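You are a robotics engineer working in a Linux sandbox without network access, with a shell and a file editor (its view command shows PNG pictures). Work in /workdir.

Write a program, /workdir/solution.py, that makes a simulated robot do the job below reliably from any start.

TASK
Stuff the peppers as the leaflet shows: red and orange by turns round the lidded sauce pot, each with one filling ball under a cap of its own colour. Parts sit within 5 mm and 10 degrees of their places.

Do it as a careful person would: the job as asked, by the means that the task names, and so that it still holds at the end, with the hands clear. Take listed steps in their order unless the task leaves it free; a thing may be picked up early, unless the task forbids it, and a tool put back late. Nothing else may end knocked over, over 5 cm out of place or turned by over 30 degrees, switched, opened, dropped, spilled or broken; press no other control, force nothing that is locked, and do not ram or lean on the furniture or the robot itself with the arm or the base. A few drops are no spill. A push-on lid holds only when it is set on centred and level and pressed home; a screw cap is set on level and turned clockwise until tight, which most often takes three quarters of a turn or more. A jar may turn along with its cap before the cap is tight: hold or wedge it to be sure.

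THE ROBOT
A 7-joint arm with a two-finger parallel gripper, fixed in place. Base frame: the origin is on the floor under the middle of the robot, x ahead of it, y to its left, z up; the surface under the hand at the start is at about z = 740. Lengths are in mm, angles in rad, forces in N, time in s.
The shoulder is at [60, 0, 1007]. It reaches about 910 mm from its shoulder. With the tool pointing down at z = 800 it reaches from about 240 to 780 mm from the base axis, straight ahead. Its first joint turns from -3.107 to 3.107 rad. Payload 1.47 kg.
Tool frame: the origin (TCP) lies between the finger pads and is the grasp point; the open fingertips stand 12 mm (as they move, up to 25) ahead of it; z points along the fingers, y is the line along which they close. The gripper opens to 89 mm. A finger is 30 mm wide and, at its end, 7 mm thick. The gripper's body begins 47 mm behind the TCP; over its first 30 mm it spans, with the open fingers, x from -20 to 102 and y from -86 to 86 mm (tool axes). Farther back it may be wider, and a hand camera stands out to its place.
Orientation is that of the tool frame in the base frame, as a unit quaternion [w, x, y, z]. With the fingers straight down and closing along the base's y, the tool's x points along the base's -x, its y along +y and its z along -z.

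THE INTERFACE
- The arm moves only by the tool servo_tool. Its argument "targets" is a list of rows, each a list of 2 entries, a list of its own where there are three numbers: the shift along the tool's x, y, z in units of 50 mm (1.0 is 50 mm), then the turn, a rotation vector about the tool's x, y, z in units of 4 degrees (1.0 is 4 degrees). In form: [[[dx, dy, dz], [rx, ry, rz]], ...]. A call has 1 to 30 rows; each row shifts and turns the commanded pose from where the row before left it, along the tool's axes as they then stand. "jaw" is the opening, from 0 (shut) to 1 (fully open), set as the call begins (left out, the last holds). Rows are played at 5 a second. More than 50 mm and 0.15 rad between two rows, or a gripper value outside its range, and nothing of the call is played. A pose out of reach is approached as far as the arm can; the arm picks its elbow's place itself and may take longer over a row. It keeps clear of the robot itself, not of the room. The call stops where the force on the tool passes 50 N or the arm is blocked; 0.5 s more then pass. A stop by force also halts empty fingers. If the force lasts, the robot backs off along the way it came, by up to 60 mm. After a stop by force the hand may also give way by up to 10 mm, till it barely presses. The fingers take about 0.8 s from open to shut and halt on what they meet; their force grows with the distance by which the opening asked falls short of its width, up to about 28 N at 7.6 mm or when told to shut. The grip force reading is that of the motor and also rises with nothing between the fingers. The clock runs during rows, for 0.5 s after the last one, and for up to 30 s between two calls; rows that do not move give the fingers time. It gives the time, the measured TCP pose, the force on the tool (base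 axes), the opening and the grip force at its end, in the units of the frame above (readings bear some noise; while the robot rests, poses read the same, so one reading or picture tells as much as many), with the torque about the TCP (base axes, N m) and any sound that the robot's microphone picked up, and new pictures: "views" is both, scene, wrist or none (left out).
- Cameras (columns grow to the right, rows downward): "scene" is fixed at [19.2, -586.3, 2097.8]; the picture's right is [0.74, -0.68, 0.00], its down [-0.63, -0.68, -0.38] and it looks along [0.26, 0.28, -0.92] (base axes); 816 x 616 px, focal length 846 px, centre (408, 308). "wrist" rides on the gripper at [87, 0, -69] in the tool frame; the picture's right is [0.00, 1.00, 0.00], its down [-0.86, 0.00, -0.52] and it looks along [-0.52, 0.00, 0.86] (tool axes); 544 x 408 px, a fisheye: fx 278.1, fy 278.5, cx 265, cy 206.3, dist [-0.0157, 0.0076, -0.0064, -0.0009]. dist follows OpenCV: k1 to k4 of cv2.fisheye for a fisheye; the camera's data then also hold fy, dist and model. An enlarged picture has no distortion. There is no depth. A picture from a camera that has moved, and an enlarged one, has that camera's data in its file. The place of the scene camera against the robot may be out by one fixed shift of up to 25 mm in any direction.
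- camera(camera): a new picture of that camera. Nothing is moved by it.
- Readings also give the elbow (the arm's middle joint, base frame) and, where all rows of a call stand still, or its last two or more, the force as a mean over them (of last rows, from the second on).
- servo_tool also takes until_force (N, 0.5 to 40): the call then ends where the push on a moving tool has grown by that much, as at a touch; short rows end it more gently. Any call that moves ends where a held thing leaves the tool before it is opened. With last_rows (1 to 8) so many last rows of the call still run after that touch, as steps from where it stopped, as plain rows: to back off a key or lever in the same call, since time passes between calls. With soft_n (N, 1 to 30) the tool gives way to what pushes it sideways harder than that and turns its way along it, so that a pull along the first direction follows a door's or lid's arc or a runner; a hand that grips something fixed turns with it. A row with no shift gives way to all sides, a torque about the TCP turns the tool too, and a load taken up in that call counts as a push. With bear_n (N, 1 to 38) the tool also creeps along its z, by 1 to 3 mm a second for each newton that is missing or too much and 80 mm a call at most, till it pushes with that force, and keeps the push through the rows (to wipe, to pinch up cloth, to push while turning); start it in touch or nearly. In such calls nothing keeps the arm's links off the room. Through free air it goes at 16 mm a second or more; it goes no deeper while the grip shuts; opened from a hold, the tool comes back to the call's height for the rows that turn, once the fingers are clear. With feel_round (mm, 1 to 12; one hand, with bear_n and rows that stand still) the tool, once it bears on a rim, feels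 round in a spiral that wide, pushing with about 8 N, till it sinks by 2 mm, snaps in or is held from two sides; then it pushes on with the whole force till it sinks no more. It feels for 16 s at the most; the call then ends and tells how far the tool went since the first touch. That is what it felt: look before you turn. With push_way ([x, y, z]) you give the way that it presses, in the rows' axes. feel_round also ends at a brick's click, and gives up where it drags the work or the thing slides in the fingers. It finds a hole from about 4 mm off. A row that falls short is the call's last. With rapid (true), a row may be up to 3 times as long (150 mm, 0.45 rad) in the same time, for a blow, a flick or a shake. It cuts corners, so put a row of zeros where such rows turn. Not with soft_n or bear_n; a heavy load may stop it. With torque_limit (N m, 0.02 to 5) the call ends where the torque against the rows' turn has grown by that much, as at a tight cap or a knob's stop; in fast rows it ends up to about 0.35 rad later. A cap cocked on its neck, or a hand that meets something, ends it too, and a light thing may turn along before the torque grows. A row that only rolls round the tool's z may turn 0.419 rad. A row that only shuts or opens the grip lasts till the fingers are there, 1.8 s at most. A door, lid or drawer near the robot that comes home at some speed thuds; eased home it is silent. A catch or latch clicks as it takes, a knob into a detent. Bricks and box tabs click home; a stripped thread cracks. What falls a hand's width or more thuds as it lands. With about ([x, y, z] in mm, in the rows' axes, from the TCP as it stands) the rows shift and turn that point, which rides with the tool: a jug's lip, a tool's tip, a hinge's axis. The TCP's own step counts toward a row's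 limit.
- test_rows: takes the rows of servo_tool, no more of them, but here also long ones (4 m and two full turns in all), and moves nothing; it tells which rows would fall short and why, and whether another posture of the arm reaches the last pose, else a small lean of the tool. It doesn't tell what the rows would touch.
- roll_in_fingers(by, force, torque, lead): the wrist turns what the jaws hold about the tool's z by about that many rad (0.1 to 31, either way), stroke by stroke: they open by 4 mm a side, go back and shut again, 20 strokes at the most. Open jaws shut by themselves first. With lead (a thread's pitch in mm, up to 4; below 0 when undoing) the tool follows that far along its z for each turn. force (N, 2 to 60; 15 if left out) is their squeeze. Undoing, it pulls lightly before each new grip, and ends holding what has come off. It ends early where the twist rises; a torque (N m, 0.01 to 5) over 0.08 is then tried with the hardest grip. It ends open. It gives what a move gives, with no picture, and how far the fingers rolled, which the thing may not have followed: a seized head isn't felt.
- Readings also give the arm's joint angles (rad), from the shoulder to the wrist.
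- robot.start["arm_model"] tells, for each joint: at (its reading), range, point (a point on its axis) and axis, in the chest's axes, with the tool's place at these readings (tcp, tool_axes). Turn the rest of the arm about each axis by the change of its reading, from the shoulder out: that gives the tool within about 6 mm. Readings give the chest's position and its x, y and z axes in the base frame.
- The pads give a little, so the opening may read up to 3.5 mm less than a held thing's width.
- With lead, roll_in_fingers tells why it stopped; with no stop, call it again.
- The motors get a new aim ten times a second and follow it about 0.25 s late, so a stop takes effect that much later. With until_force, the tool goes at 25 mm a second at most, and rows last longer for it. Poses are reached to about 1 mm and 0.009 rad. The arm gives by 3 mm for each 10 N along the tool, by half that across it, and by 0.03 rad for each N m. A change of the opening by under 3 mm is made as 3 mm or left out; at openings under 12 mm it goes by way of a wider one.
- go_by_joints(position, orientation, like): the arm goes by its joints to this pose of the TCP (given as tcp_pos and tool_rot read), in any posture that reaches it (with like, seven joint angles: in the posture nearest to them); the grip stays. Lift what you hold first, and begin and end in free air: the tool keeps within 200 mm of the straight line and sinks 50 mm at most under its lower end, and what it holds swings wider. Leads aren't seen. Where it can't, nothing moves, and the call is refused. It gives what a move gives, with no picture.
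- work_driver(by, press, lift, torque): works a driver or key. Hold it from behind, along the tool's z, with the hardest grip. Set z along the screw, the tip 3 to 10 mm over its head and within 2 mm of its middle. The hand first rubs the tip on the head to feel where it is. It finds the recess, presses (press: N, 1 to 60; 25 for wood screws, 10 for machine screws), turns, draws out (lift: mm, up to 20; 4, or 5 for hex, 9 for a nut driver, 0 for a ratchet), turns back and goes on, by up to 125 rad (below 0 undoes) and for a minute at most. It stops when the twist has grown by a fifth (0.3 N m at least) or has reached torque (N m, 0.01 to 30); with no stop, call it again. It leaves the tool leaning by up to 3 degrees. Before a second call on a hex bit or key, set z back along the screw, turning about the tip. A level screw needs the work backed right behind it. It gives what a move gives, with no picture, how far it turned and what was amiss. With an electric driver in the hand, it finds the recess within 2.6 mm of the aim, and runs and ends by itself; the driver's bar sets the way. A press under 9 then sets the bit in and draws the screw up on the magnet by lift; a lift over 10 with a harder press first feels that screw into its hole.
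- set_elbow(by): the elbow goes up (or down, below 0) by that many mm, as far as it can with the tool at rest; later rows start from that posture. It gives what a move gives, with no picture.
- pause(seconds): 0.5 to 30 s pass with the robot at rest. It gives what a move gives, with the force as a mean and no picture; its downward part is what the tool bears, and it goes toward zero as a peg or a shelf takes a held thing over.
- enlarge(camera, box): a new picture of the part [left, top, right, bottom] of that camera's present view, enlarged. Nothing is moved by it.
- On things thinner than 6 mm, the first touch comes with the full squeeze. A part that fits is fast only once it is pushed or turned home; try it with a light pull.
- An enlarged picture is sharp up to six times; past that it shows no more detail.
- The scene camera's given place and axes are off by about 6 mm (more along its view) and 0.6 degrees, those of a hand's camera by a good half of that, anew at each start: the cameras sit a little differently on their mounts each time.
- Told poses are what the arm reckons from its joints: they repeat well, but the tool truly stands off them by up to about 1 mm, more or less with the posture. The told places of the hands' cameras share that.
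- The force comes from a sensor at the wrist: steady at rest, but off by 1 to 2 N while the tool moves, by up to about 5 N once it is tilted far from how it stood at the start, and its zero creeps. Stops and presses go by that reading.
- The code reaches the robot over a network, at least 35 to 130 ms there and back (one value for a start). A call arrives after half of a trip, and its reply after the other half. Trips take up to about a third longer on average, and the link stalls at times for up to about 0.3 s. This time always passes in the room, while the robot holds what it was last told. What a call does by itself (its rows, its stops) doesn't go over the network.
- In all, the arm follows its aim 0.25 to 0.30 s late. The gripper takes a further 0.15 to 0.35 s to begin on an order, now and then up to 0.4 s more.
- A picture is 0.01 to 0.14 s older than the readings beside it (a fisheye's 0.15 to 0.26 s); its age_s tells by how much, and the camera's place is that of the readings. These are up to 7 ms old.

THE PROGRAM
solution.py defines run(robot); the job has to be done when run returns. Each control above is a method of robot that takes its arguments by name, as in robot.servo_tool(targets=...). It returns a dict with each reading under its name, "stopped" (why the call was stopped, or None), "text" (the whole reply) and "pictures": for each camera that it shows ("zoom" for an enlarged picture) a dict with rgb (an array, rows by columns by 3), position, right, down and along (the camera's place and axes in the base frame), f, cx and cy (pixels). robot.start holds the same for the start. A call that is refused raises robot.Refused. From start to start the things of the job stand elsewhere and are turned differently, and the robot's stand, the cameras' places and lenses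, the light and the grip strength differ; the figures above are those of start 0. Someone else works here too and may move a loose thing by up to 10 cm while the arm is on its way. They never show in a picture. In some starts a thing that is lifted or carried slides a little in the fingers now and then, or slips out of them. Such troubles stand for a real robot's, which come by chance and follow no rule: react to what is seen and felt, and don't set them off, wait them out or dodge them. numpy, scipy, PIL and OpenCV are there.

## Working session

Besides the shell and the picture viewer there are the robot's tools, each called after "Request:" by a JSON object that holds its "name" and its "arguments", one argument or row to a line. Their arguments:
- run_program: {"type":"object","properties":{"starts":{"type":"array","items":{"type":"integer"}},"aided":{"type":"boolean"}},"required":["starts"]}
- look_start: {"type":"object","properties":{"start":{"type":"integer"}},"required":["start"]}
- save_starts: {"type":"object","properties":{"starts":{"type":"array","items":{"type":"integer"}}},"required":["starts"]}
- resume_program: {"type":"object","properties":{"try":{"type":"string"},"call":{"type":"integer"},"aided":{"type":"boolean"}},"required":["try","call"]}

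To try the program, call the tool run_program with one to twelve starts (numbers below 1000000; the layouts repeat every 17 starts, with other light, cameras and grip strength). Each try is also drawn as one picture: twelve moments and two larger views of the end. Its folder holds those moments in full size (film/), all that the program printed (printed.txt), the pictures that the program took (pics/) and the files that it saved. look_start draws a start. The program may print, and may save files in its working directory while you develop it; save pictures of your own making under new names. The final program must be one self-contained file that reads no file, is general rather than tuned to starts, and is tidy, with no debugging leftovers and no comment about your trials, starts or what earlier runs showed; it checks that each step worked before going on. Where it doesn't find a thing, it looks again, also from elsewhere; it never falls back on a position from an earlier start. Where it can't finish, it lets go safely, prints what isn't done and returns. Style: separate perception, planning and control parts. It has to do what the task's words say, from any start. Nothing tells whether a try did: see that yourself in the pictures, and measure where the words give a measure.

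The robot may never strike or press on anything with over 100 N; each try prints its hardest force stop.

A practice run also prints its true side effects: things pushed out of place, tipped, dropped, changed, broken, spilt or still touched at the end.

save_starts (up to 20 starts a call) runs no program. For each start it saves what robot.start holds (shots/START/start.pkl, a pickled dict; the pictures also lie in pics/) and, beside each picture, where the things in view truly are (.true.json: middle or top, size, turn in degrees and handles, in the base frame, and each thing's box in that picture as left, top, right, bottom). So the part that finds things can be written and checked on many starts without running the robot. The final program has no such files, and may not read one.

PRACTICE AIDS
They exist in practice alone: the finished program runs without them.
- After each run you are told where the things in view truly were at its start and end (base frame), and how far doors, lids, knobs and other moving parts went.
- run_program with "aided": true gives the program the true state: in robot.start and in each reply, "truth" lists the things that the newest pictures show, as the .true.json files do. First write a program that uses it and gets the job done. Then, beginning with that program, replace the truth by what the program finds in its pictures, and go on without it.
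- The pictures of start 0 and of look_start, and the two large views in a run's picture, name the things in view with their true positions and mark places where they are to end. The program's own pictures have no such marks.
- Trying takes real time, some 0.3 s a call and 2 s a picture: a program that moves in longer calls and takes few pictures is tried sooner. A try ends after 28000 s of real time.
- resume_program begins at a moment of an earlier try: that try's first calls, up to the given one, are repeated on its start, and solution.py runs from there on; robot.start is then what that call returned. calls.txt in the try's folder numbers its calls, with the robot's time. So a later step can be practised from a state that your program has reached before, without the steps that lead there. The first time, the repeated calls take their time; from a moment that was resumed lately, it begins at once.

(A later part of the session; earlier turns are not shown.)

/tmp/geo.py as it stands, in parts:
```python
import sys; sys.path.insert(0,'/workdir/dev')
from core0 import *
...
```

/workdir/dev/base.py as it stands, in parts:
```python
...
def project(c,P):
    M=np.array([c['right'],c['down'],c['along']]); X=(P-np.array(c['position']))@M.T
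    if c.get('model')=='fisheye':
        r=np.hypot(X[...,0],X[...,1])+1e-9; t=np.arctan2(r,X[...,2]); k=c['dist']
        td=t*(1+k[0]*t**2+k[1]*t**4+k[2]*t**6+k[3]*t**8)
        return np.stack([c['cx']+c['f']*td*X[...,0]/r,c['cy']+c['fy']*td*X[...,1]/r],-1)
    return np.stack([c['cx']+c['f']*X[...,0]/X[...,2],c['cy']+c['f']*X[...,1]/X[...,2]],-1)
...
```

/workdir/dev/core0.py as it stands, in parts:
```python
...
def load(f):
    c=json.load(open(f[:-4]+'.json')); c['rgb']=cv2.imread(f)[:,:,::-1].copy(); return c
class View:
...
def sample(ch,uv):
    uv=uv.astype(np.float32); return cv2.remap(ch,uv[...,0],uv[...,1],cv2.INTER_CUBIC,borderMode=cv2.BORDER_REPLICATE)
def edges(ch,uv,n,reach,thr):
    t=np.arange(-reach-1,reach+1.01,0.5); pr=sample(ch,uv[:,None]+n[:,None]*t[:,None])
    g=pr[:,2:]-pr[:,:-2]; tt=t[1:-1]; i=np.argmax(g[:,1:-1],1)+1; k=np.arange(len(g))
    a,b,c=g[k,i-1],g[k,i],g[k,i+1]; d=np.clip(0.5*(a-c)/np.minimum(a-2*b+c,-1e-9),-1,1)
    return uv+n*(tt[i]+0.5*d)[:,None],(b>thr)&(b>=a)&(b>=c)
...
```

View /workdir/pics/a.png

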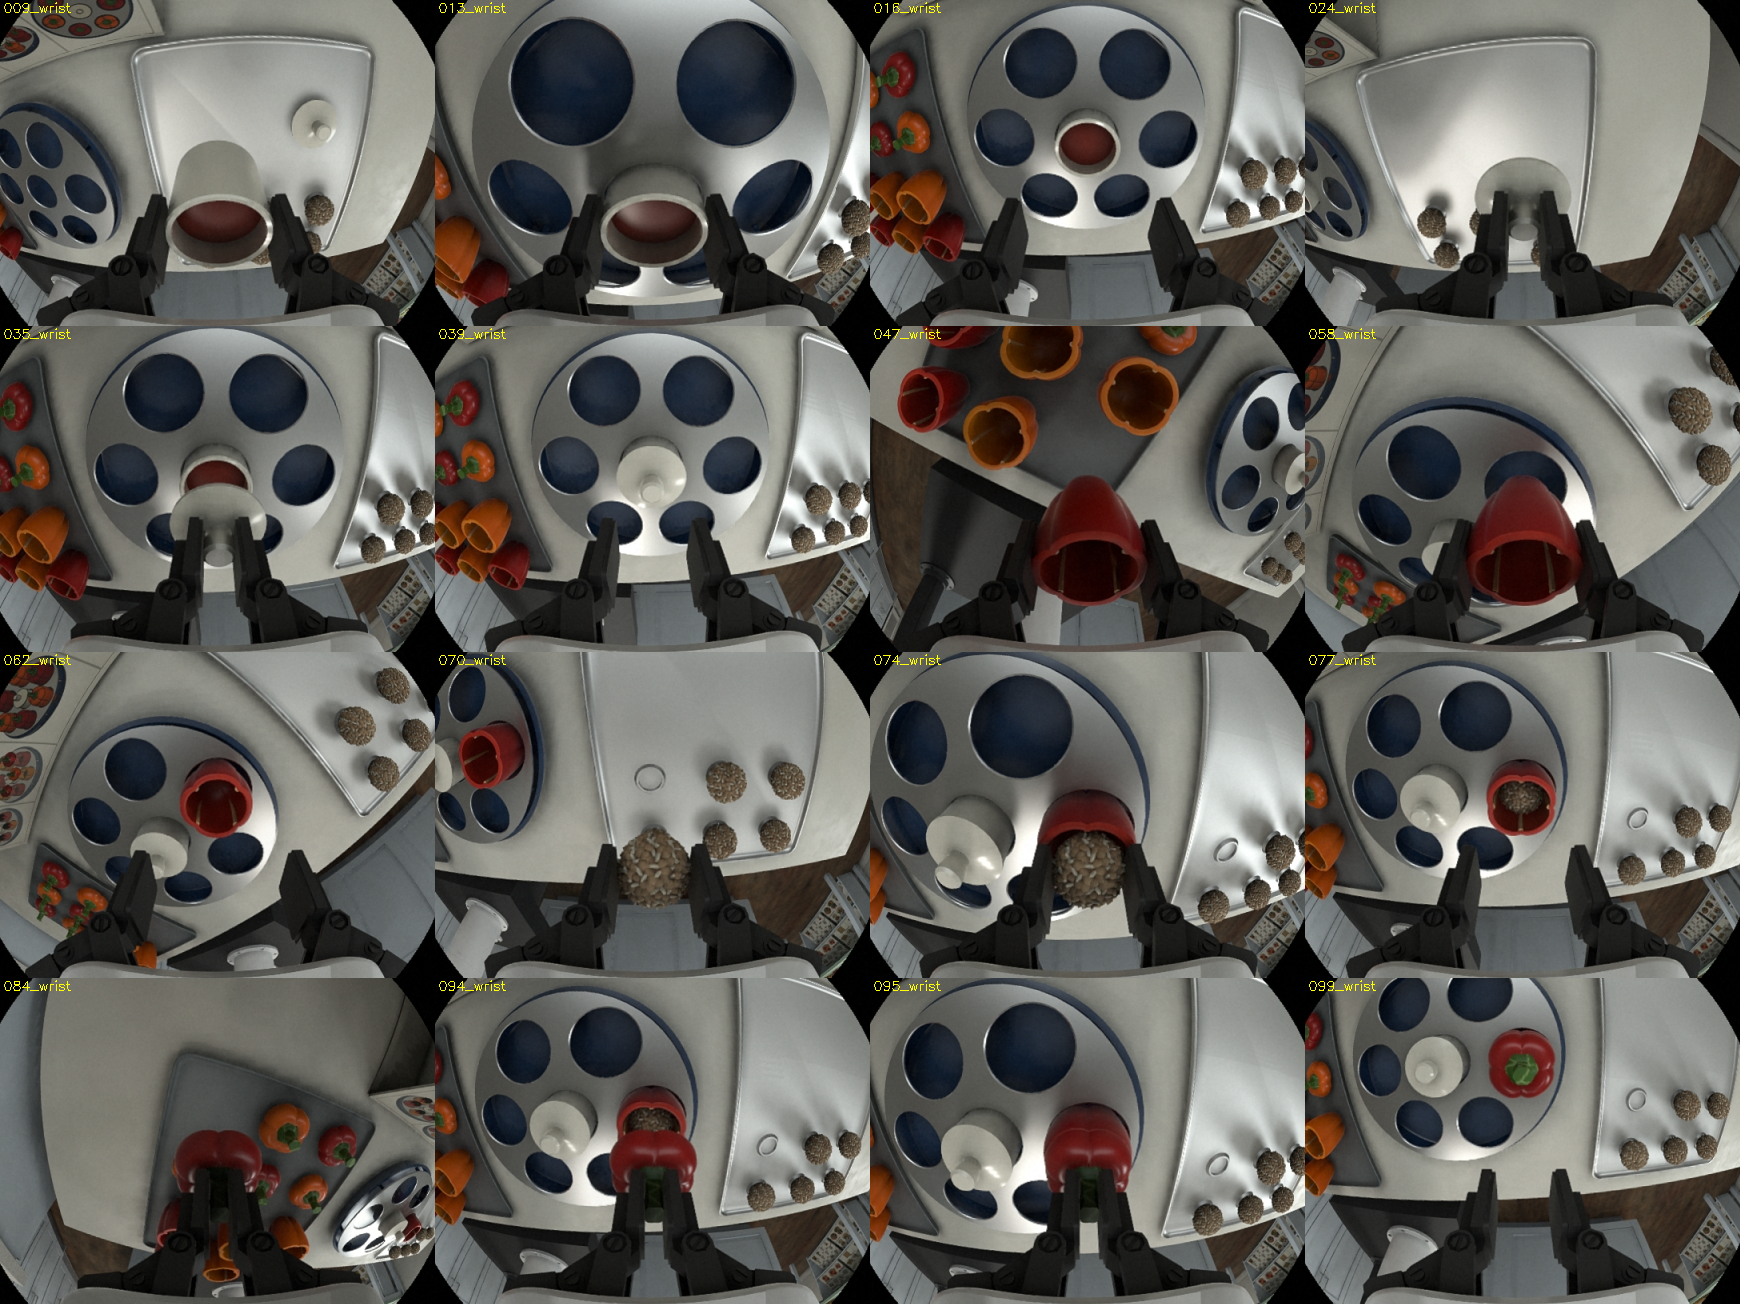

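```bash
cd /workdir; cat > /tmp/geo2.py <<'E'
import sys; sys.path.insert(0,'/workdir/dev'); sys.path.insert(0,'/tmp')
from geo import *
np.set_printoptions(linewidth=200,suppress=True)
def polar(v,c,z,yaw,ch,r0,r1):
    th=np.radians(np.arange(0,360,2.5)); rs=np.arange(r0,r1,0.1); c=np.array(c,float)
    for it in range(4):
        P=np.stack([c[0]+rs[None]*np.cos(th+yaw)[:,None],c[1]+rs[None]*np.sin(th+yaw)[:,None],np.full((len(th),len(rs)),z)],-1)
        pr=sample(np.ascontiguousarray(ch),v.project(P)); g=pr[:,4:]-pr[:,:-4]; r=rs[2:-2][g.argmax(1)]
        c+=[2*np.mean(r*np.cos(th+yaw)),2*np.mean(r*np.sin(th+yaw))]
    h=np.mean(r*np.exp(4j*th)); print(np.round(c,2),'mean',r.mean().round(2),'amp',(2*abs(h)).round(2),'phase',np.degrees(np.angle(h)/4).round(1)); print(np.round(np.median(r.reshape(4,-1),0),1)); return c
v=View(load('runs/003_start0/pics/012_wrist.png'),M)
polar(v,(360,136),810,np.radians(25),-v.im[...,0],24,33)
polar(v,(360,136),810,np.radians(25),v.im[...,0],19,27.5)
v=View(load('runs/004_start0/pics/035_zoom.png'),M)
polar(v,(515.6,227.6),753,np.radians(20),v.im[...,2]-v.im[...,0],22,34)
# side profiles from the scene camera
import re
S=[eval(l[5:].replace('] [[','],[[')) for l in open('runs/007_start0/printed.txt') if l.startswith('SHOW')]
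ims=[]
for (p,R),f,z0 in zip(S,('030','053','089'),(787-744,807.3-744,796-744)):
    v=View(load(f'runs/007_start0/pics/{f}_zoom.png')); p=np.array(p);R=np.array(R)
    a=-R[:,2]; o=p+R[:,2]*z0; w=np.cross(a,o-v.p); w/=np.linalg.norm(w)
    g=np.arange(-45,45,.15); h=np.arange(85,-15,-.15)
    uv=v.project(o+h[:,None,None]*a+g[None,:,None]*w).astype(np.float32); im=cv2.remap(v.rgb[:,:,::-1].copy(),uv[...,0],uv[...,1],cv2.INTER_CUBIC)
    for k in range(-40,41,10): cv2.line(im,(int((k+45)/.15),0),(int((k+45)/.15),2000),(0,255,255) if k==0 else (0,160,0))
    for k in range(-10,81,10): cv2.line(im,(0,int((85-k)/.15)),(2000,int((85-k)/.15)),(0,255,255) if k==0 else (0,160,0))
    ims.append(im)
cv2.imwrite('pics/a.png',np.hstack(ims))
E
python3 /tmp/geo2.py
```

```text
[361.15 135.83] mean 28.67 amp 1.03 phase 44.9
[26.4 26.7 27.3 27.8 28.  28.5 28.7 28.7 28.8 28.8 28.9 29.2 29.3 29.4 29.4 29.3 29.4 29.3 29.4 29.5 29.5 29.6 29.6 29.4 29.3 29.2 29.2 29.1 28.9 28.8 28.5 28.3 27.9 27.6 27.3 26.7]
[360.76 135.79] mean 23.73 amp 1.06 phase 44.5
[21.  21.2 22.8 23.1 23.4 23.7 23.8 24.  24.  24.2 24.2 24.3 24.3 24.4 24.5 24.4 24.4 24.5 24.5 24.5 24.4 24.3 24.5 24.3 24.4 24.3 24.3 24.2 24.  23.9 23.7 23.5 23.3 23.  22.6 20.8]
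[515.07 226.62] mean 29.21 amp 1.28 phase 44.7
[26.5 27.2 27.9 28.3 28.7 29.  29.3 29.4 29.7 29.9 29.8 29.9 30.  30.1 30.  30.  30.1 30.1 30.1 30.1 30.1 30.1 30.1 30.  30.  29.8 29.8 29.6 29.5 29.2 29.  28.7 28.3 28.  27.6 27. ]
```

View /workdir/pics/a.png

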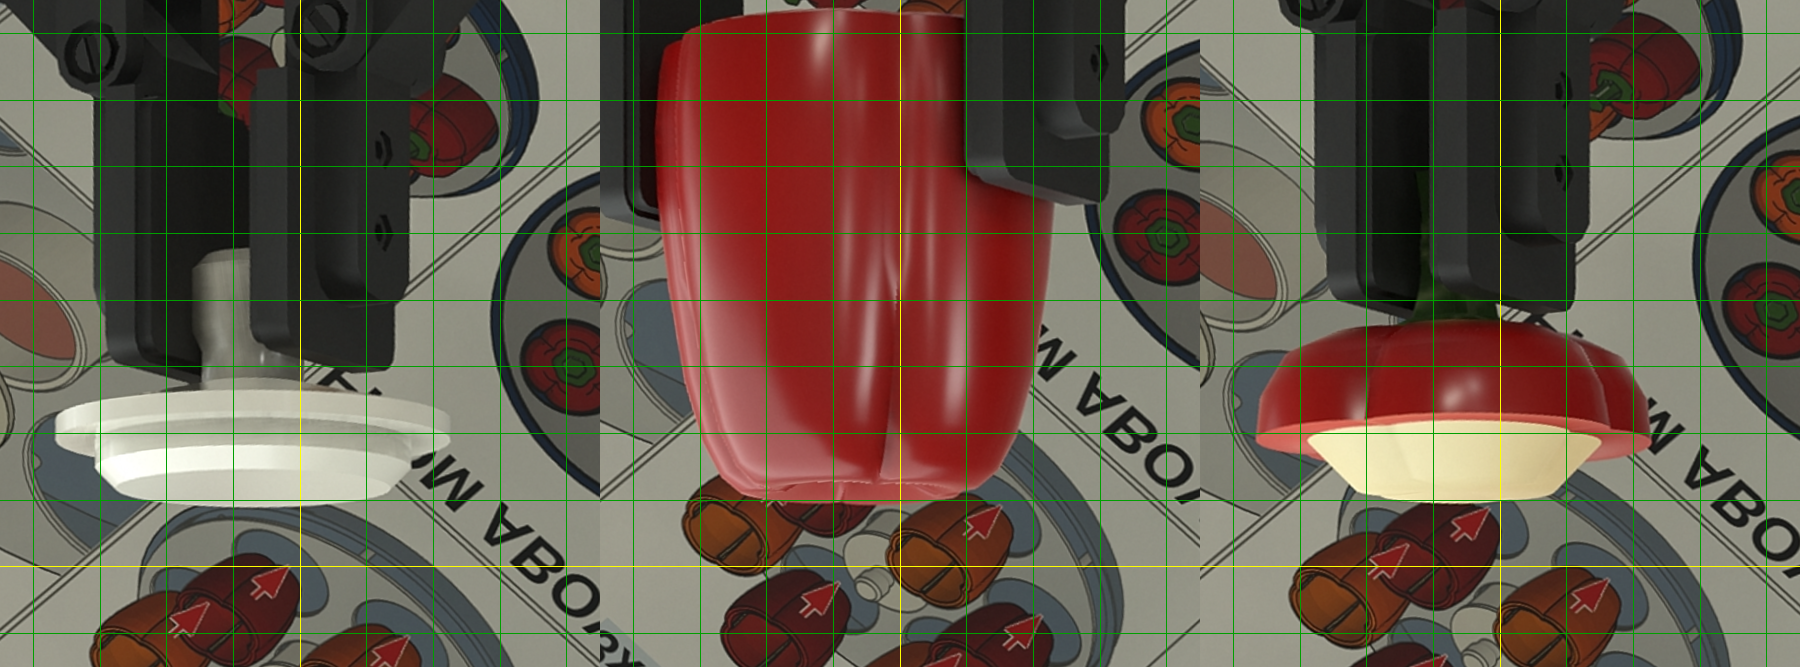

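```bash
mkdir -p /workdir/src; cd /workdir; cat > src/a_head.py <<'E'
"""Stuff six peppers in a roaster, in the order of the leaflet.

The sauce pot goes into the middle hole and gets its lid; red and orange peppers go round it by
turns; each gets a filling ball and then a cap of its own colour.

Parts of this file: geometry, the parts' shapes, perception, planning, control, the job.
Lengths are in mm, angles in rad, forces in N. A part's frame has its origin in the middle of its
foot and z along its axis.
"""
import math
from dataclasses import dataclass
from functools import cached_property

import cv2
import numpy as np
from scipy.optimize import least_squares
from scipy.spatial.transform import Rotation

# ======================================================================================
# Geometry
# ======================================================================================

UP = np.array([0.0, 0.0, 1.0])
QUARTER = math.pi / 2


def wrap(angle, period=2 * math.pi):
    return (angle + period / 2) % period - period / 2


def unit(vector):
    return vector / (np.linalg.norm(vector, axis=-1, keepdims=True) + 1e-12)


def turn(rotation_vector):
    return Rotation.from_rotvec(rotation_vector).as_matrix()


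def turn_vector(matrix):
    return Rotation.from_matrix(matrix).as_rotvec()


def compass(angle):
    """Level unit vectors at these angles."""
    angle = np.asarray(angle, float)
    return np.stack([np.cos(angle), np.sin(angle), np.zeros_like(angle)], -1)


def bearing(vector):
    return math.atan2(vector[1], vector[0])


def apart(a, b):
    """Distance of two points as seen from above."""
    return math.hypot(a[0] - b[0], a[1] - b[1])


class Pose:
    """A rigid frame: origin p, axes in the columns of R."""

    def __init__(self, p=(0, 0, 0), R=None):
        self.p = np.array(p, float)
        self.R = np.eye(3) if R is None else np.array(R, float)

    @classmethod
    def upright(cls, p, yaw=0.0):
        return cls(p, turn(UP * yaw))

    def __matmul__(self, other):
        return Pose(self.R @ other.p + self.p, self.R @ other.R)

    def inverse(self):
        return Pose(-self.R.T @ self.p, self.R.T)

    def place(self, points):
        """Points of this frame, in the outer frame."""
        return np.asarray(points, float) @ self.R.T + self.p

    def local(self, points):
        """Points of the outer frame, in this frame."""
        return (np.asarray(points, float) - self.p) @ self.R

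    def shifted(self, by):
        return Pose(self.p + by, self.R)

    def at_height(self, z):
        return Pose([self.p[0], self.p[1], z], self.R)

    def turned(self, rotation_vector, about):
        R = turn(rotation_vector)
        return Pose(R @ (self.p - about) + about, R @ self.R)

    @property
    def axis(self):
        return self.R[:, 2]

    @property
    def yaw(self):
        return math.atan2(self.R[1, 0] - self.R[0, 1], self.R[0, 0] + self.R[1, 1])

    @property
    def tilt(self):
        return math.acos(np.clip(self.R[2, 2], -1, 1))


E
cat > src/b_shapes.py <<'E'
# ======================================================================================
# The parts' shapes
# ======================================================================================

TABLE_Z = 740.0          # roughly; measured again while the hand camera is calibrated
TRAY_FLOOR = 4.0         # heights over the table
ROASTER_FLOOR = 5.0
PLATE_TOP = 37.0
PLATE_THICKNESS = 1.2
ROASTER_RADIUS = 128.0
HOLE_RING = 81.3
HOLE_RADIUS = 31.0
POT_HOLE_RADIUS = 29.2
SLOTS = 6
CONTOUR_POINTS = 72

FINGER_HALF_WIDTH = 15.0
PAD_THICKNESS = 7.0
KNUCKLE_THICKNESS = 15.0
KNUCKLE_SETBACK = 12.0   # the finger is thicker from so far behind its tip
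FULL_OPENING = 89.0


def fingertip(opening):
    """How far the fingertips stand ahead of the TCP: they swing on 55 mm links."""
    return math.sqrt(55.0 ** 2 - (35.5 - (FULL_OPENING - opening) / 2) ** 2) - 30.0


def lobes(angle):
    """A pepper's radius relative to its greatest: four lobes, creased along x and y."""
    return 1 - 0.11 * (1 - np.abs(np.sin(2 * angle))) ** 2


def circle(radius, z, lobed=False, count=CONTOUR_POINTS):
    angle = (np.arange(count) + 0.5) * 2 * math.pi / count
    scale = lobes(angle) if lobed else np.ones(count)
    return compass(angle) * (radius * scale)[:, None] + UP * z


class Edge:
    """A circular edge of a part. The picture's `channel` is higher inside it than outside.

    `side` limits it to the half that is nearer to the eye or farther from it; an edge that lies
    `under` a mouth (radius, z) is seen only through that mouth.
    """

    def __init__(self, radius, z, channel, lobed=False, side=None, under=None):
        self.points = circle(radius, z, lobed)
        self.z, self.channel, self.side, self.under = z, channel, side, under

    def trace(self, eye):
        sight = eye - self.points
        shown = sight[:, 2] > 0.15 * np.linalg.norm(sight, axis=1)
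        if self.side:
            near = (sight[:, :2] * self.points[:, :2]).sum(1) > 0
            shown &= near if self.side == "near" else ~near
        if self.under:
            radius, z = self.under
            crossing = self.points + sight * ((z - self.z) / np.maximum(sight[:, 2:], 1e-6))
            shown &= np.hypot(crossing[:, 0], crossing[:, 1]) < radius - 1.0
        return self.points, shown


class Outline:
    """The silhouette of a turned body with this (radius, z) profile, from `above` upward."""

    def __init__(self, profile, channel, lobed=False, above=-1.0):
        profile = np.array(profile, float)
        run = np.r_[0, np.cumsum(np.linalg.norm(np.diff(profile, axis=0), axis=1))]
        marks = np.union1d(np.arange(0, run[-1], 1.5), run)
        rings = zip(np.interp(marks, run, profile[:, 0]), np.interp(marks, run, profile[:, 1]))
        self.mesh = np.vstack([circle(r, z, lobed, 2 * CONTOUR_POINTS) for r, z in rings])
        self.middle = UP * (profile[0, 1] + profile[-1, 1]) / 2
        self.channel, self.above = channel, above

    def trace(self, eye):
        along = unit(self.middle - eye)
        right = unit(np.cross(along, UP if abs(along[2]) < 0.9 else [1.0, 0, 0]))
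        x, y, depth = ((self.mesh - eye) @ np.array([right, np.cross(along, right), along]).T).T
        sector = ((np.arctan2(y, x) / (2 * math.pi) % 1) * CONTOUR_POINTS).astype(int)
        order = np.lexsort((np.hypot(x, y) / depth, sector))
        outermost = order[np.r_[np.diff(sector[order]) > 0, True]]
        points = self.mesh[outermost]
        return points, points[:, 2] > self.above


class Hole:
    """A hole in the roaster's plate: its upper edge on the near side, the lower one beyond."""

    channel = "hole"

    def __init__(self, middle, radius):
        self.middle = middle
        self.points = circle(radius, PLATE_TOP, count=48) + middle

    def trace(self, eye):
        far = ((self.points - eye)[:, :2] * (self.points - self.middle)[:, :2]).sum(1) > 0
        return self.points - np.outer(far, UP) * PLATE_THICKNESS, np.ones(len(far), bool)


@dataclass(eq=False)
class Shape:
    name: str
    radius: float
    height: float
    contours: list
    grip_width: float = 0.0      # where the fingers take it
    tips_at: float = 0.0         # height of the fingertips over its foot, when they do
    plug: float = 0.0            # how deep its foot sinks into the mouth that it covers
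    lobed: bool = False


PEPPER_PROFILE = [(16, 0), (19.8, 2.5), (22.5, 8), (25.6, 18), (27.7, 28), (28.9, 38), (29.4, 48),
                  (29.5, 58), (29.4, 66)]
CAP_PROFILE = [(29.4, 7), (29.2, 12), (27.8, 15.5), (25.2, 18.5), (20, 22), (14, 23.5)]
BALL_PROFILE = [(21 * math.sin(a), 21 - 21 * math.cos(a)) for a in np.linspace(0, math.pi, 19)]

POT = Shape("sauce pot", 28.0, 56.0,
            [Edge(23.8, 56, "shade"), Edge(24, 40, "warm", under=(24, 56))],
            grip_width=56.0, tips_at=37.0)
LID = Shape("lid", 29.0, 34.0,
            [Outline([(29, 7), (29, 10)], "any"),
             Outline([(7.5, 16), (7.5, 20), (9, 24), (9, 32), (7, 34)], "any", above=23)],
            grip_width=18.0, tips_at=16.5, plug=7.0)
PEPPER = Shape("pepper", 29.5, 66.0,
               [Outline(PEPPER_PROFILE, "warm", lobed=True), Edge(24.4, 66, "shade", lobed=True)],
               grip_width=57.0, tips_at=40.0, lobed=True)
BALL = Shape("filling ball", 21.0, 42.0, [Outline(BALL_PROFILE, "brown")],
             grip_width=42.0, tips_at=10.0)
CAP = Shape("cap", 29.5, 46.0,
            [Outline(CAP_PROFILE, "warm", lobed=True), Edge(12, 23, "green", side="near"),
             Outline([(5.6, 28), (5.4, 40), (6.1, 46)], "green", above=33)],
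            grip_width=12.0, tips_at=26.0, plug=7.0, lobed=True)


def hole_middle(slot):
    """In the roaster's frame; slot None is the pot's hole."""
    return np.zeros(3) if slot is None else HOLE_RING * compass(slot * 2 * math.pi / SLOTS)


def roaster_shape(empty):
    holes = [Hole(hole_middle(s), POT_HOLE_RADIUS if s is None else HOLE_RADIUS) for s in empty]
    return Shape("roaster", ROASTER_RADIUS, PLATE_TOP, holes)


EMPTY_ROASTER = roaster_shape([None, *range(SLOTS)])


E
cat > src/c_view.py <<'E'
# ======================================================================================
# Perception: pictures
# ======================================================================================

LENS_RADIUS = 278.0      # pixels of the fisheye that show anything
TABLE_GREY = 140.0       # pictures are scaled so that the table top has about this value


def ramp(values, low, high):
    return np.clip((values - low) / (high - low), 0, 1)


def sample(image, pixels):
    pixels = np.asarray(pixels, np.float32)
    return cv2.remap(image, pixels[..., 0], pixels[..., 1], cv2.INTER_CUBIC,
                     borderMode=cv2.BORDER_REPLICATE)


def colour_gains(rgb):
    """Gains that turn the pale surfaces in a picture into a standard grey."""
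    pixels = rgb.reshape(-1, 3).astype(float)
    top = pixels.max(1)
    pale = pixels[(top - pixels.min(1) < 0.25 * top) & (top >= np.median(top)) & (top < 250)]
    return TABLE_GREY / np.median(pale if len(pale) > 100 else pixels + 1, axis=0)


def hand_boxes(opening):
    """The hand's parts that can hide things from its camera, as corner pairs in the tool frame."""
    inner, tip, half = opening / 2 + 0.5, fingertip(opening) + 0.5, FINGER_HALF_WIDTH + 1
    finger = [((-half, inner, -60), (half, inner + PAD_THICKNESS + 1, tip)),
              ((-13, inner, -60), (13, inner + KNUCKLE_THICKNESS + 1, tip - KNUCKLE_SETBACK + 2)),
              ((-21, inner, -60), (21, inner + 22, tip - 42)),
              ((-21, inner, -90), (21, inner + 55, tip - 52))]
    mirrored = [((a[0], -b[1], a[2]), (b[0], -a[1], b[2])) for a, b in finger]
    return np.array(finger + mirrored + [((-40, -62, -150), (38, 62, -46))], float)


class Colours:
    """What the pixels of an RGB image look like."""

    def __init__(self, rgb):
        self.r, self.g, self.b = (np.maximum(rgb[..., i], 0) for i in range(3))

    @cached_property
    def light(self):
        return np.log(self.r + self.g + self.b + 30)

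    @cached_property
    def warmth(self):
        return (self.r - self.b) / (self.r + self.b + 20)

    @cached_property
    def redness(self):
        return (self.r - self.g) / (self.r + self.g + 20)

    @cached_property
    def vivid(self):
        return ramp(self.warmth, 0.3, 0.45) * ramp(self.redness, 0.12, 0.22)

    @cached_property
    def green(self):
        return ramp(-self.redness, 0.02, 0.08) * ramp((self.g - self.b) / (self.g + self.b + 20), 0.05, 0.12)

    @cached_property
    def brown(self):
        return ramp(self.warmth, 0.03, 0.14) * ramp(self.redness, 0.27, 0.19) * ramp(self.redness, -0.02, 0.02)


class View:
    """One picture, with its camera's model and the hand as it stood."""

    def __init__(self, picture, tool, opening, gains, mount=np.zeros(6)):
        self.tool, self.boxes = tool, hand_boxes(opening)
        u, _, vt = np.linalg.svd(np.array([picture[k] for k in ("right", "down", "along")], float).T)
        self.told = Pose(picture["position"], u @ vt)
        self.focal = np.array([picture["f"], picture.get("fy", picture["f"])], float)
        self.centre = np.array([picture["cx"], picture["cy"]], float)
        self.fisheye = picture["dist"] if picture.get("model") == "fisheye" else None
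        self.rgb = cv2.GaussianBlur((picture["rgb"] * gains).astype(np.float32), (0, 0), 0.7)
        self.colours = Colours(self.rgb)
        self.channels = {}
        self.remount(mount)

    def remount(self, mount):
        """Correct the told camera by a shift and a turn in its own axes."""
        self.camera = self.told @ Pose(mount[:3], turn(mount[3:]))

    def project(self, points):
        x = self.camera.local(points)
        if self.fisheye is None:
            return x[..., :2] / np.maximum(x[..., 2:], 1.0) * self.focal + self.centre
        off = np.hypot(x[..., 0], x[..., 1]) + 1e-9
        angle = np.minimum(np.arctan2(off, x[..., 2]), 1.3)
        bent = angle * np.polyval([*self.fisheye[::-1], 1.0], angle ** 2)
        return x[..., :2] * (bent / off)[..., None] * self.focal + self.centre

    def in_frame(self, pixels):
        rows, columns = self.rgb.shape[:2]
        inside = ((pixels > 3) & (pixels < [columns - 4, rows - 4])).all(-1)
        if self.fisheye is not None:
            inside &= np.linalg.norm(pixels - self.centre, axis=-1) < LENS_RADIUS
        return inside

    def shows(self, points):
        """Which of these points are in the picture and not behind the hand."""
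        eye = self.tool.local(self.camera.p)
        sight = self.tool.local(points) - eye + 1e-9
        seen = self.in_frame(self.project(points))
        for low, high in self.boxes:
            a, b = (low - eye) / sight, (high - eye) / sight
            enter, leave = np.minimum(a, b).max(-1), np.maximum(a, b).min(-1)
            seen &= ~((enter < leave) & (enter < 1) & (leave > 0))
        return seen

    def channel(self, name):
        """An image in which one kind of contour is a step of about 1 or more per pixel."""
        if name not in self.channels:
            c = self.colours
            makers = {
                "hole": lambda: -12 * np.log(c.r + 8),
                "shade": lambda: -np.sqrt(c.r) * 4,
                "warm": lambda: (c.r - np.maximum(c.b, 0.8 * c.g)) / 3,
                "green": lambda: np.maximum(c.g - (c.r + c.b) / 2, -25) / 2.5,
                "brown": lambda: 14 * cv2.GaussianBlur(
                    cv2.medianBlur(Colours(cv2.GaussianBlur(self.rgb, (0, 0), 1.2)).brown.astype(np.float32), 5), (0, 0), 1.0),
                "any": lambda: cv2.GaussianBlur(c.light, (0, 0), 0.6) * 70,
            }
            self.channels[name] = np.ascontiguousarray(makers[name](), np.float32)
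        return self.channels[name]


class TopView(Colours):
    """A picture laid onto a level plane, as a square map."""

    DIRECTIONS = compass(np.arange(20) * math.pi / 10)[:, :2]

    def __init__(self, view, middle, span, z):
        self.cell = max(1.5, span / 200)
        steps = np.arange(-span, span + self.cell / 2, self.cell)
        self.points = np.stack(np.broadcast_arrays(
            middle[0] + steps[None, :], middle[1] + steps[:, None], z), -1)
        super().__init__(sample(view.rgb, view.project(self.points)))
        self.seen = view.shows(self.points).astype(np.float32)

    def shift(self, values, by):
        """At each cell, the value that lies so many mm from it."""
        matrix = np.array([[1, 0, -by[0] / self.cell], [0, 1, -by[1] / self.cell]], np.float32)
        return cv2.warpAffine(values.astype(np.float32), matrix, values.shape[::-1])

    def ring(self, values, radius):
        return np.array([self.shift(values, radius * d) for d in self.DIRECTIONS])

    def smooth(self, values, sigma):
        return cv2.GaussianBlur(values.astype(np.float32), (0, 0), sigma / self.cell)

    def all_round(self, evidence, radius):
        """The mean of a ring's evidence over the part of the ring that is in sight."""
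        seen = self.ring(self.seen, radius)
        return (evidence * seen).sum(0) / np.maximum(seen.sum(0), 0.8 * len(seen))

    def peaks(self, score, least, spacing, most=10):
        score = score.copy()
        found = []
        while len(found) < most and score.max() > least:
            point = self.points[np.unravel_index(score.argmax(), score.shape)]
            found.append(point)
            score[np.linalg.norm(self.points - point, axis=-1) < spacing] = 0
        return found


E
cat > src/d_fit.py <<'E'
# ======================================================================================
# Perception: fitting a shape's contours to a picture
# ======================================================================================

# How far a fit may be expected to stray from its guess: shifts along x, y, z, then turns.
STANDING = np.array([50, 50, 0.7, 0.003, 0.003, 1.0])
RESTING = np.array([50, 50, 10, 0.3, 0.3, 1.0])
HELD = np.array([20, 1.0, 20, 0.03, 0.4, 0.1])       # in the tool's axes


@dataclass
class Fit:
    pose: Pose
    support: float       # share of the visible contour that lies on an edge in the picture
    shown: int           # number of contour points in sight


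@dataclass
class Contour:
    """Contour points of a shape, and how they lie in a picture."""
    channel: str
    points: np.ndarray   # in the shape's frame
    pixels: np.ndarray
    normals: np.ndarray  # outward


def contours(view, shape, pose):
    traced = []
    for feature in shape.contours:
        points, shown = feature.trace(pose.local(view.camera.p))
        pixels = view.project(pose.place(points))
        tangent = np.roll(pixels, -1, 0) - np.roll(pixels, 1, 0)
        normals = unit(tangent[:, ::-1] * [1, -1])
        normals *= np.sign((normals * (pixels - pixels.mean(0))).sum())
        shown = shown & view.shows(pose.place(points))
        if shown.any():
            traced.append(Contour(feature.channel, points[shown], pixels[shown], normals[shown]))
    return traced


def nearby_edges(view, contour, reach):
    """For each contour point, the offset along its normal to the best edge, and if there is one."""
    steps = np.arange(-math.ceil(reach) - 1.5, math.ceil(reach) + 1.6, 0.5)
    profile = sample(view.channel(contour.channel),
                     contour.pixels[:, None] + contour.normals[:, None] * steps[:, None])
    fall = profile[:, :-2] - profile[:, 2:]
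    if contour.channel == "any":
        fall = np.abs(fall)
    before, here, after = fall[:, :-2], fall[:, 1:-1], fall[:, 2:]
    offsets = steps[2:-2]
    merit = np.sqrt(np.maximum(here, 0)) * np.exp(-0.5 * (offsets / reach) ** 2)
    merit *= (here >= before) & (here >= after) & (here > 1.0)
    pick = np.arange(len(merit)), merit.argmax(1)
    a, b, c = before[pick], here[pick], after[pick]
    fine = np.clip(0.25 * (a - c) / np.minimum(a - 2 * b + c, -1e-6), -0.5, 0.5)
    return offsets[pick[1]] + fine, merit[pick] > 0


def edge_matches(view, shape, pose, reach):
    """Contour points, the edge pixels found for them, their normals, and how many were in sight."""
    points, pixels, normals, shown = [np.zeros((0, 3))], [np.zeros((0, 2))], [np.zeros((0, 2))], 0
    for contour in contours(view, shape, pose):
        offsets, found = nearby_edges(view, contour, reach)
        points.append(contour.points[found])
        pixels.append((contour.pixels + contour.normals * offsets[:, None])[found])
        normals.append(contour.normals[found])
        shown += len(found)
    return np.vstack(points), np.vstack(pixels), np.vstack(normals), shown


def pixels_per_mm(view, point):
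    return view.focal[0] / np.linalg.norm(point - view.camera.p)


def fit_shape(view, shape, guess, spread, axes=np.eye(3), reaches=(5, 3, 2, 1.2, 1.0)):
    """Move a guessed pose until the shape's contours lie on the picture's edges."""
    middle = guess.place(UP * shape.height / 2)
    scale = pixels_per_mm(view, middle)

    def posed(change):
        return guess.turned(axes @ change[3:], middle).shifted(axes @ change[:3])

    def misfit(change):
        return ((view.project(posed(change).place(points)) - pixels) * normals).sum(1)

    change, probes = np.zeros(6), np.diag([0.1] * 3 + [0.002] * 3)
    for reach in reaches:
        reach = max(reach * scale, 2.0)
        points, pixels, normals, shown = edge_matches(view, shape, posed(change), reach)
        if len(points) < 12:
            return Fit(guess, 0.0, shown)
        error = misfit(change)
        slope = np.array([(misfit(change + d) - error) / d.sum() for d in probes]).T
        step = np.zeros(6)
        for _ in range(6):
            weight = 0.25 / (1 + ((error + slope @ step) / (0.3 * reach)) ** 2)
            step = -np.linalg.solve(slope.T * weight @ slope + np.diag(spread ** -2.0),
                                    slope.T @ (weight * error) + change / spread ** 2)
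        change = change + step
    close = np.abs(misfit(change)) < max(1.0, 0.7 * scale)
    return Fit(posed(change), close.sum() / max(shown, 1), shown)


def fit_any_yaw(view, shape, guess, spread):
    """As fit_shape, for a part whose lobes may point any way."""
    fit = fit_shape(view, shape, guess, spread)
    if not shape.lobed:
        return fit
    pose = fit.pose
    turned = [pose @ Pose.upright((0, 0, 0), a) for a in np.arange(0, QUARTER, QUARTER / 4)]
    fits = [fit_shape(view, shape, p, spread, reaches=(2.5, 2, 1.5, 1.0)) for p in turned]
    return max(fits, key=lambda f: f.support)


def best_of(view, shape, guess, candidates, keep):
    """Of many poses near a guess, those whose contours lie on the strongest edges."""
    R = np.array([c.R for c in candidates])
    p = np.array([c.p for c in candidates])
    score = np.zeros(len(candidates))
    gap = max(1.5, 1.5 * pixels_per_mm(view, guess.p))
    for contour in contours(view, shape, guess):
        pixels = view.project(np.einsum("cij,nj->cni", R, contour.points) + p[:, None])
        image = view.channel(contour.channel)
        fall = sample(image, pixels - gap * contour.normals) - sample(image, pixels + gap * contour.normals)
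        score += ramp(np.abs(fall) if contour.channel == "any" else fall, 0, 8).sum(1)
    return [candidates[i] for i in np.argsort(-score)[:keep]]


def fit_held(view, shape, grip):
    """Where a held part is now, given its last known pose in the tool frame."""
    tool = view.tool
    guess, pinch = tool @ grip, tool.place(UP * 12)
    swings = [guess.turned(tool.R[:, 1] * a, pinch) for a in np.radians(np.arange(-30, 31, 10))]
    slides = [tool.R @ [x, 0, z] for x in np.arange(-14, 15, 2.0) for z in np.arange(-6, 21, 2.0)]
    starts = best_of(view, shape, guess, [s.shifted(d) for s in swings for d in slides], keep=3)
    unmoved = fit_shape(view, shape, guess, HELD, tool.R, reaches=(3, 2, 1.2, 1.0))
    moved = max((fit_shape(view, shape, s, HELD, tool.R) for s in starts), key=lambda f: f.support)
    return moved if moved.support > unmoved.support + 0.05 else unmoved


# ======================================================================================
# Perception: finding the roaster and the parts
# ======================================================================================

@dataclass(eq=False)
class Thing:
    shape: Shape
    colour: str
    pose: Pose

    @property
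    def middle(self):
        return self.pose.place(UP * self.shape.height / 2)


def pot_score(top):
    rim = top.ring(top.light, 26) - top.ring(top.light, 21)
    pale = top.ring(ramp(top.redness, 0.12, 0.06), 26)
    sauce = top.smooth(ramp(top.redness, 0.08, 0.2), 9)
    return top.all_round(ramp(rim, 0.1, 0.4) * pale, 26) * ramp(sauce, 0.25, 0.5)


def lid_score(top):
    light = top.smooth(top.light, 0.8)
    step = np.abs(top.ring(light, 27) - top.ring(light, 31))
    bumps = np.abs(top.ring(light, 26) - top.ring(light, 22))
    pale = top.smooth(ramp(np.abs(top.warmth), 0.2, 0.12) * ramp(top.light, 4.9, 5.3), 9)
    return top.all_round(ramp(step - bumps, 0.0, 0.08), 29) * ramp(pale, 0.7, 0.9)


def pepper_score(top):
    red = np.log(top.r + 10)
    rim = top.ring(red, 26) - top.ring(red, 20)
    stemless = ramp(top.smooth(top.green, 8), 0.2, 0.08)
    return top.all_round(ramp(rim, 0.05, 0.3) * top.ring(top.vivid, 26), 26) * stemless


def ball_score(top):
    grain = top.smooth(np.abs(top.light - top.smooth(top.light, 3)), 6)
    brown = top.smooth(top.brown, 2)
    fills = np.minimum(top.ring(brown, 7), top.ring(brown, 15))
    return top.all_round(ramp(fills - top.ring(brown, 27), 0.1, 0.6), 15) * ramp(grain, 0.015, 0.035)


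def cap_score(top):
    body = top.all_round(top.ring(top.vivid, 20), 20)
    return ramp(body, 0, 0.85) * ramp(top.smooth(top.green, 6), 0.1, 0.75)


# shape: score map, height of the plane it is made on, least score, least support of the fit
DETECTORS = {POT: (pot_score, 56, 0.5, 0.5), LID: (lid_score, 9, 0.45, 0.55),
             PEPPER: (pepper_score, 66, 0.45, 0.5), BALL: (ball_score, 21, 0.45, 0.3),
             CAP: (cap_score, 22, 0.45, 0.45)}


def colour_of(view, shape, pose):
    if not shape.lobed:
        return ""
    band = pose.place(circle(26, 66) if shape is PEPPER else circle(21, 20))
    c = Colours(sample(view.rgb, view.project(band)[None])[0])
    yellowness = (c.g - c.b) / np.maximum(c.r - c.b, 1)
    counts = (c.vivid > 0.5) & view.shows(band)
    return "orange" if counts.any() and np.median(yellowness[counts]) > 0.2 else "red"


def find_upright(view, shape, middle, span, floor):
    """The parts of one shape that stand on a level floor within `span` of a point."""
    scorer, height, least_score, least_support = DETECTORS[shape]
    top = TopView(view, middle, span + 35, floor + height)
    things = []
    for peak in top.peaks(scorer(top), least_score, 1.4 * shape.radius):
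        fit = fit_any_yaw(view, shape, Pose(peak - UP * height), STANDING)
        if fit.support >= least_support and fit.shown >= 40:
            things.append(Thing(shape, colour_of(view, shape, fit.pose), fit.pose))
    return things


def find_roaster(view, middle, span, table):
    """The roaster's rough pose, from six dark or filled holes in a pale plate; None if not seen."""
    top = TopView(view, middle, span + ROASTER_RADIUS, table + PLATE_TOP)
    pale = top.smooth(np.log(np.minimum(top.r, top.b) + 10), 2)
    hole = top.all_round(ramp(top.ring(pale, 38) - top.ring(pale, 23), 0.1, 0.5), 30)
    best = (0.5, None)
    for yaw in np.arange(0, 2 * math.pi / SLOTS, math.radians(3)):
        frame = Pose.upright((0, 0, 0), yaw)
        score = np.mean([top.shift(hole, frame.place(hole_middle(s))) for s in range(SLOTS)], 0)
        if score.max() > best[0]:
            peak = top.points[np.unravel_index(score.argmax(), score.shape)]
            best = (score.max(), frame.shifted(peak - UP * PLATE_TOP))
    return best[1]


def calibrate(views, roaster):
    """The hand camera's true seat, the roaster's pose and the misfit in pixels, from views of it."""
    prior = np.array([6, 6, 6, 0.02, 0.02, 0.02, 100, 100, 3, 1.0])

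    def posed(x):
        return Pose.upright(roaster.p + x[6:9], roaster.yaw + x[9])

    def misfits(x):
        errors = []
        for view, (points, pixels, normals, _) in zip(views, matches):
            view.remount(x[:6])
            errors.append(((view.project(posed(x).place(points)) - pixels) * normals).sum(1))
        return errors

    x = np.zeros(10)
    for reach in (14, 8, 4, 2.5, 2):
        for view in views:
            view.remount(x[:6])
        matches = [edge_matches(view, EMPTY_ROASTER, posed(x), reach) for view in views]
        x = least_squares(lambda y: np.concatenate(misfits(y) + [y / prior]), x, x_scale=prior,
                          loss="cauchy", f_scale=0.2 * reach).x
    support = min((np.abs(e) < 1).sum() / max(m[3], 100) for e, m in zip(misfits(x), matches))
    return x[:6], posed(x), support


E
cat > dev/lib.py <<'E'
import glob, json, pickle, sys, time
src=''.join(open(f).read() for f in sorted(glob.glob('/workdir/src/[a-y]_*.py')))
exec(compile(src,'/workdir/dev/_all.py','exec')); open('/workdir/dev/_all.py','w').write(src)
np.set_printoptions(linewidth=200,suppress=True,precision=2)
def loadpic(f):
    c=json.load(open(f[:-4]+'.json')); c['rgb']=cv2.imread(f)[:,:,::-1].copy(); return c
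def toolpose(r):
    q=r['tool_rot']; return Pose(r['tcp_pos'],Rotation.from_quat([q[1],q[2],q[3],q[0]]).as_matrix())
def overlay(view,items,sc=2,im=None):
    if im is None: im=cv2.resize(np.clip(view.rgb,0,255).astype(np.uint8)[:,:,::-1],None,fx=sc,fy=sc,interpolation=cv2.INTER_CUBIC)
    for shape,pose in items:
        s=pixels_per_mm(view,pose.p)
        for c in contours(view,shape,pose):
            off,ok=nearby_edges(view,c,max(2,s))
            for p,o,k in zip(c.pixels,off,ok):
                cv2.circle(im,(int((p[0]+.5)*sc),int((p[1]+.5)*sc)),1,(0,255,0) if k and abs(o)<max(1,.7*s) else (255,0,255),-1)
    return im
def sheet(L,n,out='/workdir/pics/a.png'):
    h=max(x.shape[0] for x in L); w=max(x.shape[1] for x in L)
    L=[cv2.copyMakeBorder(x,0,h-x.shape[0],0,w-x.shape[1],cv2.BORDER_CONSTANT) for x in L]
    while len(L)%n: L.append(np.zeros_like(L[0]))
    cv2.imwrite(out,np.vstack([np.hstack(L[i:i+n]) for i in range(0,len(L),n)]))
E
cat > /tmp/t1.py <<'E'
exec(open('/workdir/dev/lib.py').read())
ims=[]
for i in range(17):
    s=pickle.load(open(f'shots/{i}/start.pkl','rb')); pic=s['pictures']['wrist']
    T=json.load(open(f'shots/{i}/pics/000_scene.true.json'))['things']; r=[x for x in T if 'roaster' in x['name']][0]
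    g=colour_gains(pic['rgb']); v=View(pic,toolpose(s),s['opening'],g)
    t=time.time(); ro=find_roaster(v,v.tool.p,450,740); t1=time.time()-t
    items=[]; out=[]
    for sh in (POT,LID,PEPPER,BALL,CAP):
        f=find_upright(v,sh,v.tool.p,400,744); items+=[(sh,x.pose) for x in f]; out.append(sh.name[:3]+':'+''.join((x.colour or 'x')[0] for x in f))
    if ro: items.append((EMPTY_ROASTER,fit_shape(v,EMPTY_ROASTER,ro,STANDING).pose))
    print(i,g,None if ro is None else (ro.p[:2]-r['centre'][:2],round(np.degrees(wrap(ro.yaw-np.radians(r['yaw']),np.pi/3)))),out,round(t1,1),round(time.time()-t-t1,1))
    ims.append(overlay(v,items,1))
sheet([ims[i] for i in (1,3,5,8,9,10,12,13,15)],3)
E
python3 /tmp/t1.py
```

```text
0 [1.11 1.1  1.18] (array([  1.25, 167.67]), 0) ['sau:', 'lid:xxxx', 'pep:oor', 'fil:xxx', 'cap:oorrro'] 0.7 3.4
1 [0.74 0.71 0.7 ] (array([ 0.46, -2.88]), -1) ['sau:x', 'lid:x', 'pep:', 'fil:xxxxxxx', 'cap:or'] 0.5 2.9
2 [0.82 0.8  0.85] (array([1.46, 0.45]), 0) ['sau:x', 'lid:xx', 'pep:', 'fil:xxxxxx', 'cap:'] 0.7 3.1
3 [1.03 1.09 1.16] (array([8.63, 1.17]), 0) ['sau:x', 'lid:xxxxx', 'pep:oororr', 'fil:xxxx', 'cap:oorror'] 0.5 4.2
4 [0.93 0.97 1.02] (array([ 4.5 , -4.15]), -3) ['sau:', 'lid:xx', 'pep:ororor', 'fil:xxxx', 'cap:oorror'] 0.6 4.4
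5 [0.95 0.95 0.97] (array([-0.8 , -3.53]), -1) ['sau:', 'lid:x', 'pep:oroorr', 'fil:xxxx', 'cap:ooorrr'] 0.4 3.7
6 [0.86 0.91 0.99] (array([0.23, 0.74]), -1) ['sau:x', 'lid:xx', 'pep:ooorrr', 'fil:xxxxxx', 'cap:oororr'] 0.5 4.0
7 [0.88 0.89 0.9 ] (array([3.39, 1.37]), 0) ['sau:x', 'lid:xx', 'pep:', 'fil:xxxxx', 'cap:'] 0.6 2.6
8 [1.06 1.08 1.12] (array([-4.7 , -3.99]), -1) ['sau:x', 'lid:xx', 'pep:oororr', 'fil:xxxxx', 'cap:ooorrr'] 0.5 4.0
9 [0.73 0.7  0.69] (array([ 2.48, -1.57]), 0) ['sau:x', 'lid:x', 'pep:oroor', 'fil:xxxxxxx', 'cap:oroorr'] 0.5 4.4
10 [0.99 1.   1.06] (array([-6.28, -0.4 ]), 1) ['sau:xx', 'lid:xxxxx', 'pep:oo', 'fil:xxxxxx', 'cap:ororr'] 0.4 3.3
11 [0.99 0.98 0.98] (array([-9.25,  3.35]), -1) ['sau:', 'lid:xxxx', 'pep:oroorr', 'fil:x', 'cap:ooorrr'] 0.5 3.6
12 [0.84 0.82 0.8 ] (array([-0.  , -0.88]), 2) ['sau:x', 'lid:xxxxxx', 'pep:', 'fil:xxxxxxxx', 'cap:or'] 0.5 3.1
13 [0.97 0.97 0.95] (array([3.03, 0.71]), 1) ['sau:x', 'lid:xxxxxx', 'pep:ooorrr', 'fil:xxxxxxx', 'cap:oororr'] 0.5 4.5
14 [0.98 0.94 0.97] (array([-2.98,  0.39]), 0) ['sau:', 'lid:xxx', 'pep:', 'fil:xxxxxxxx', 'cap:'] 0.7 3.6
15 [0.92 0.89 0.92] (array([ 1.64, -2.21]), 0) ['sau:x', 'lid:xx', 'pep:o', 'fil:xxxxxxxx', 'cap:or'] 0.5 3.6
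16 [0.96 0.93 0.93] (array([ 4.86, -0.58]), -1) ['sau:x', 'lid:xxxx', 'pep:or', 'fil:xxxxxxxx', 'cap:'] 0.6 3.1
```

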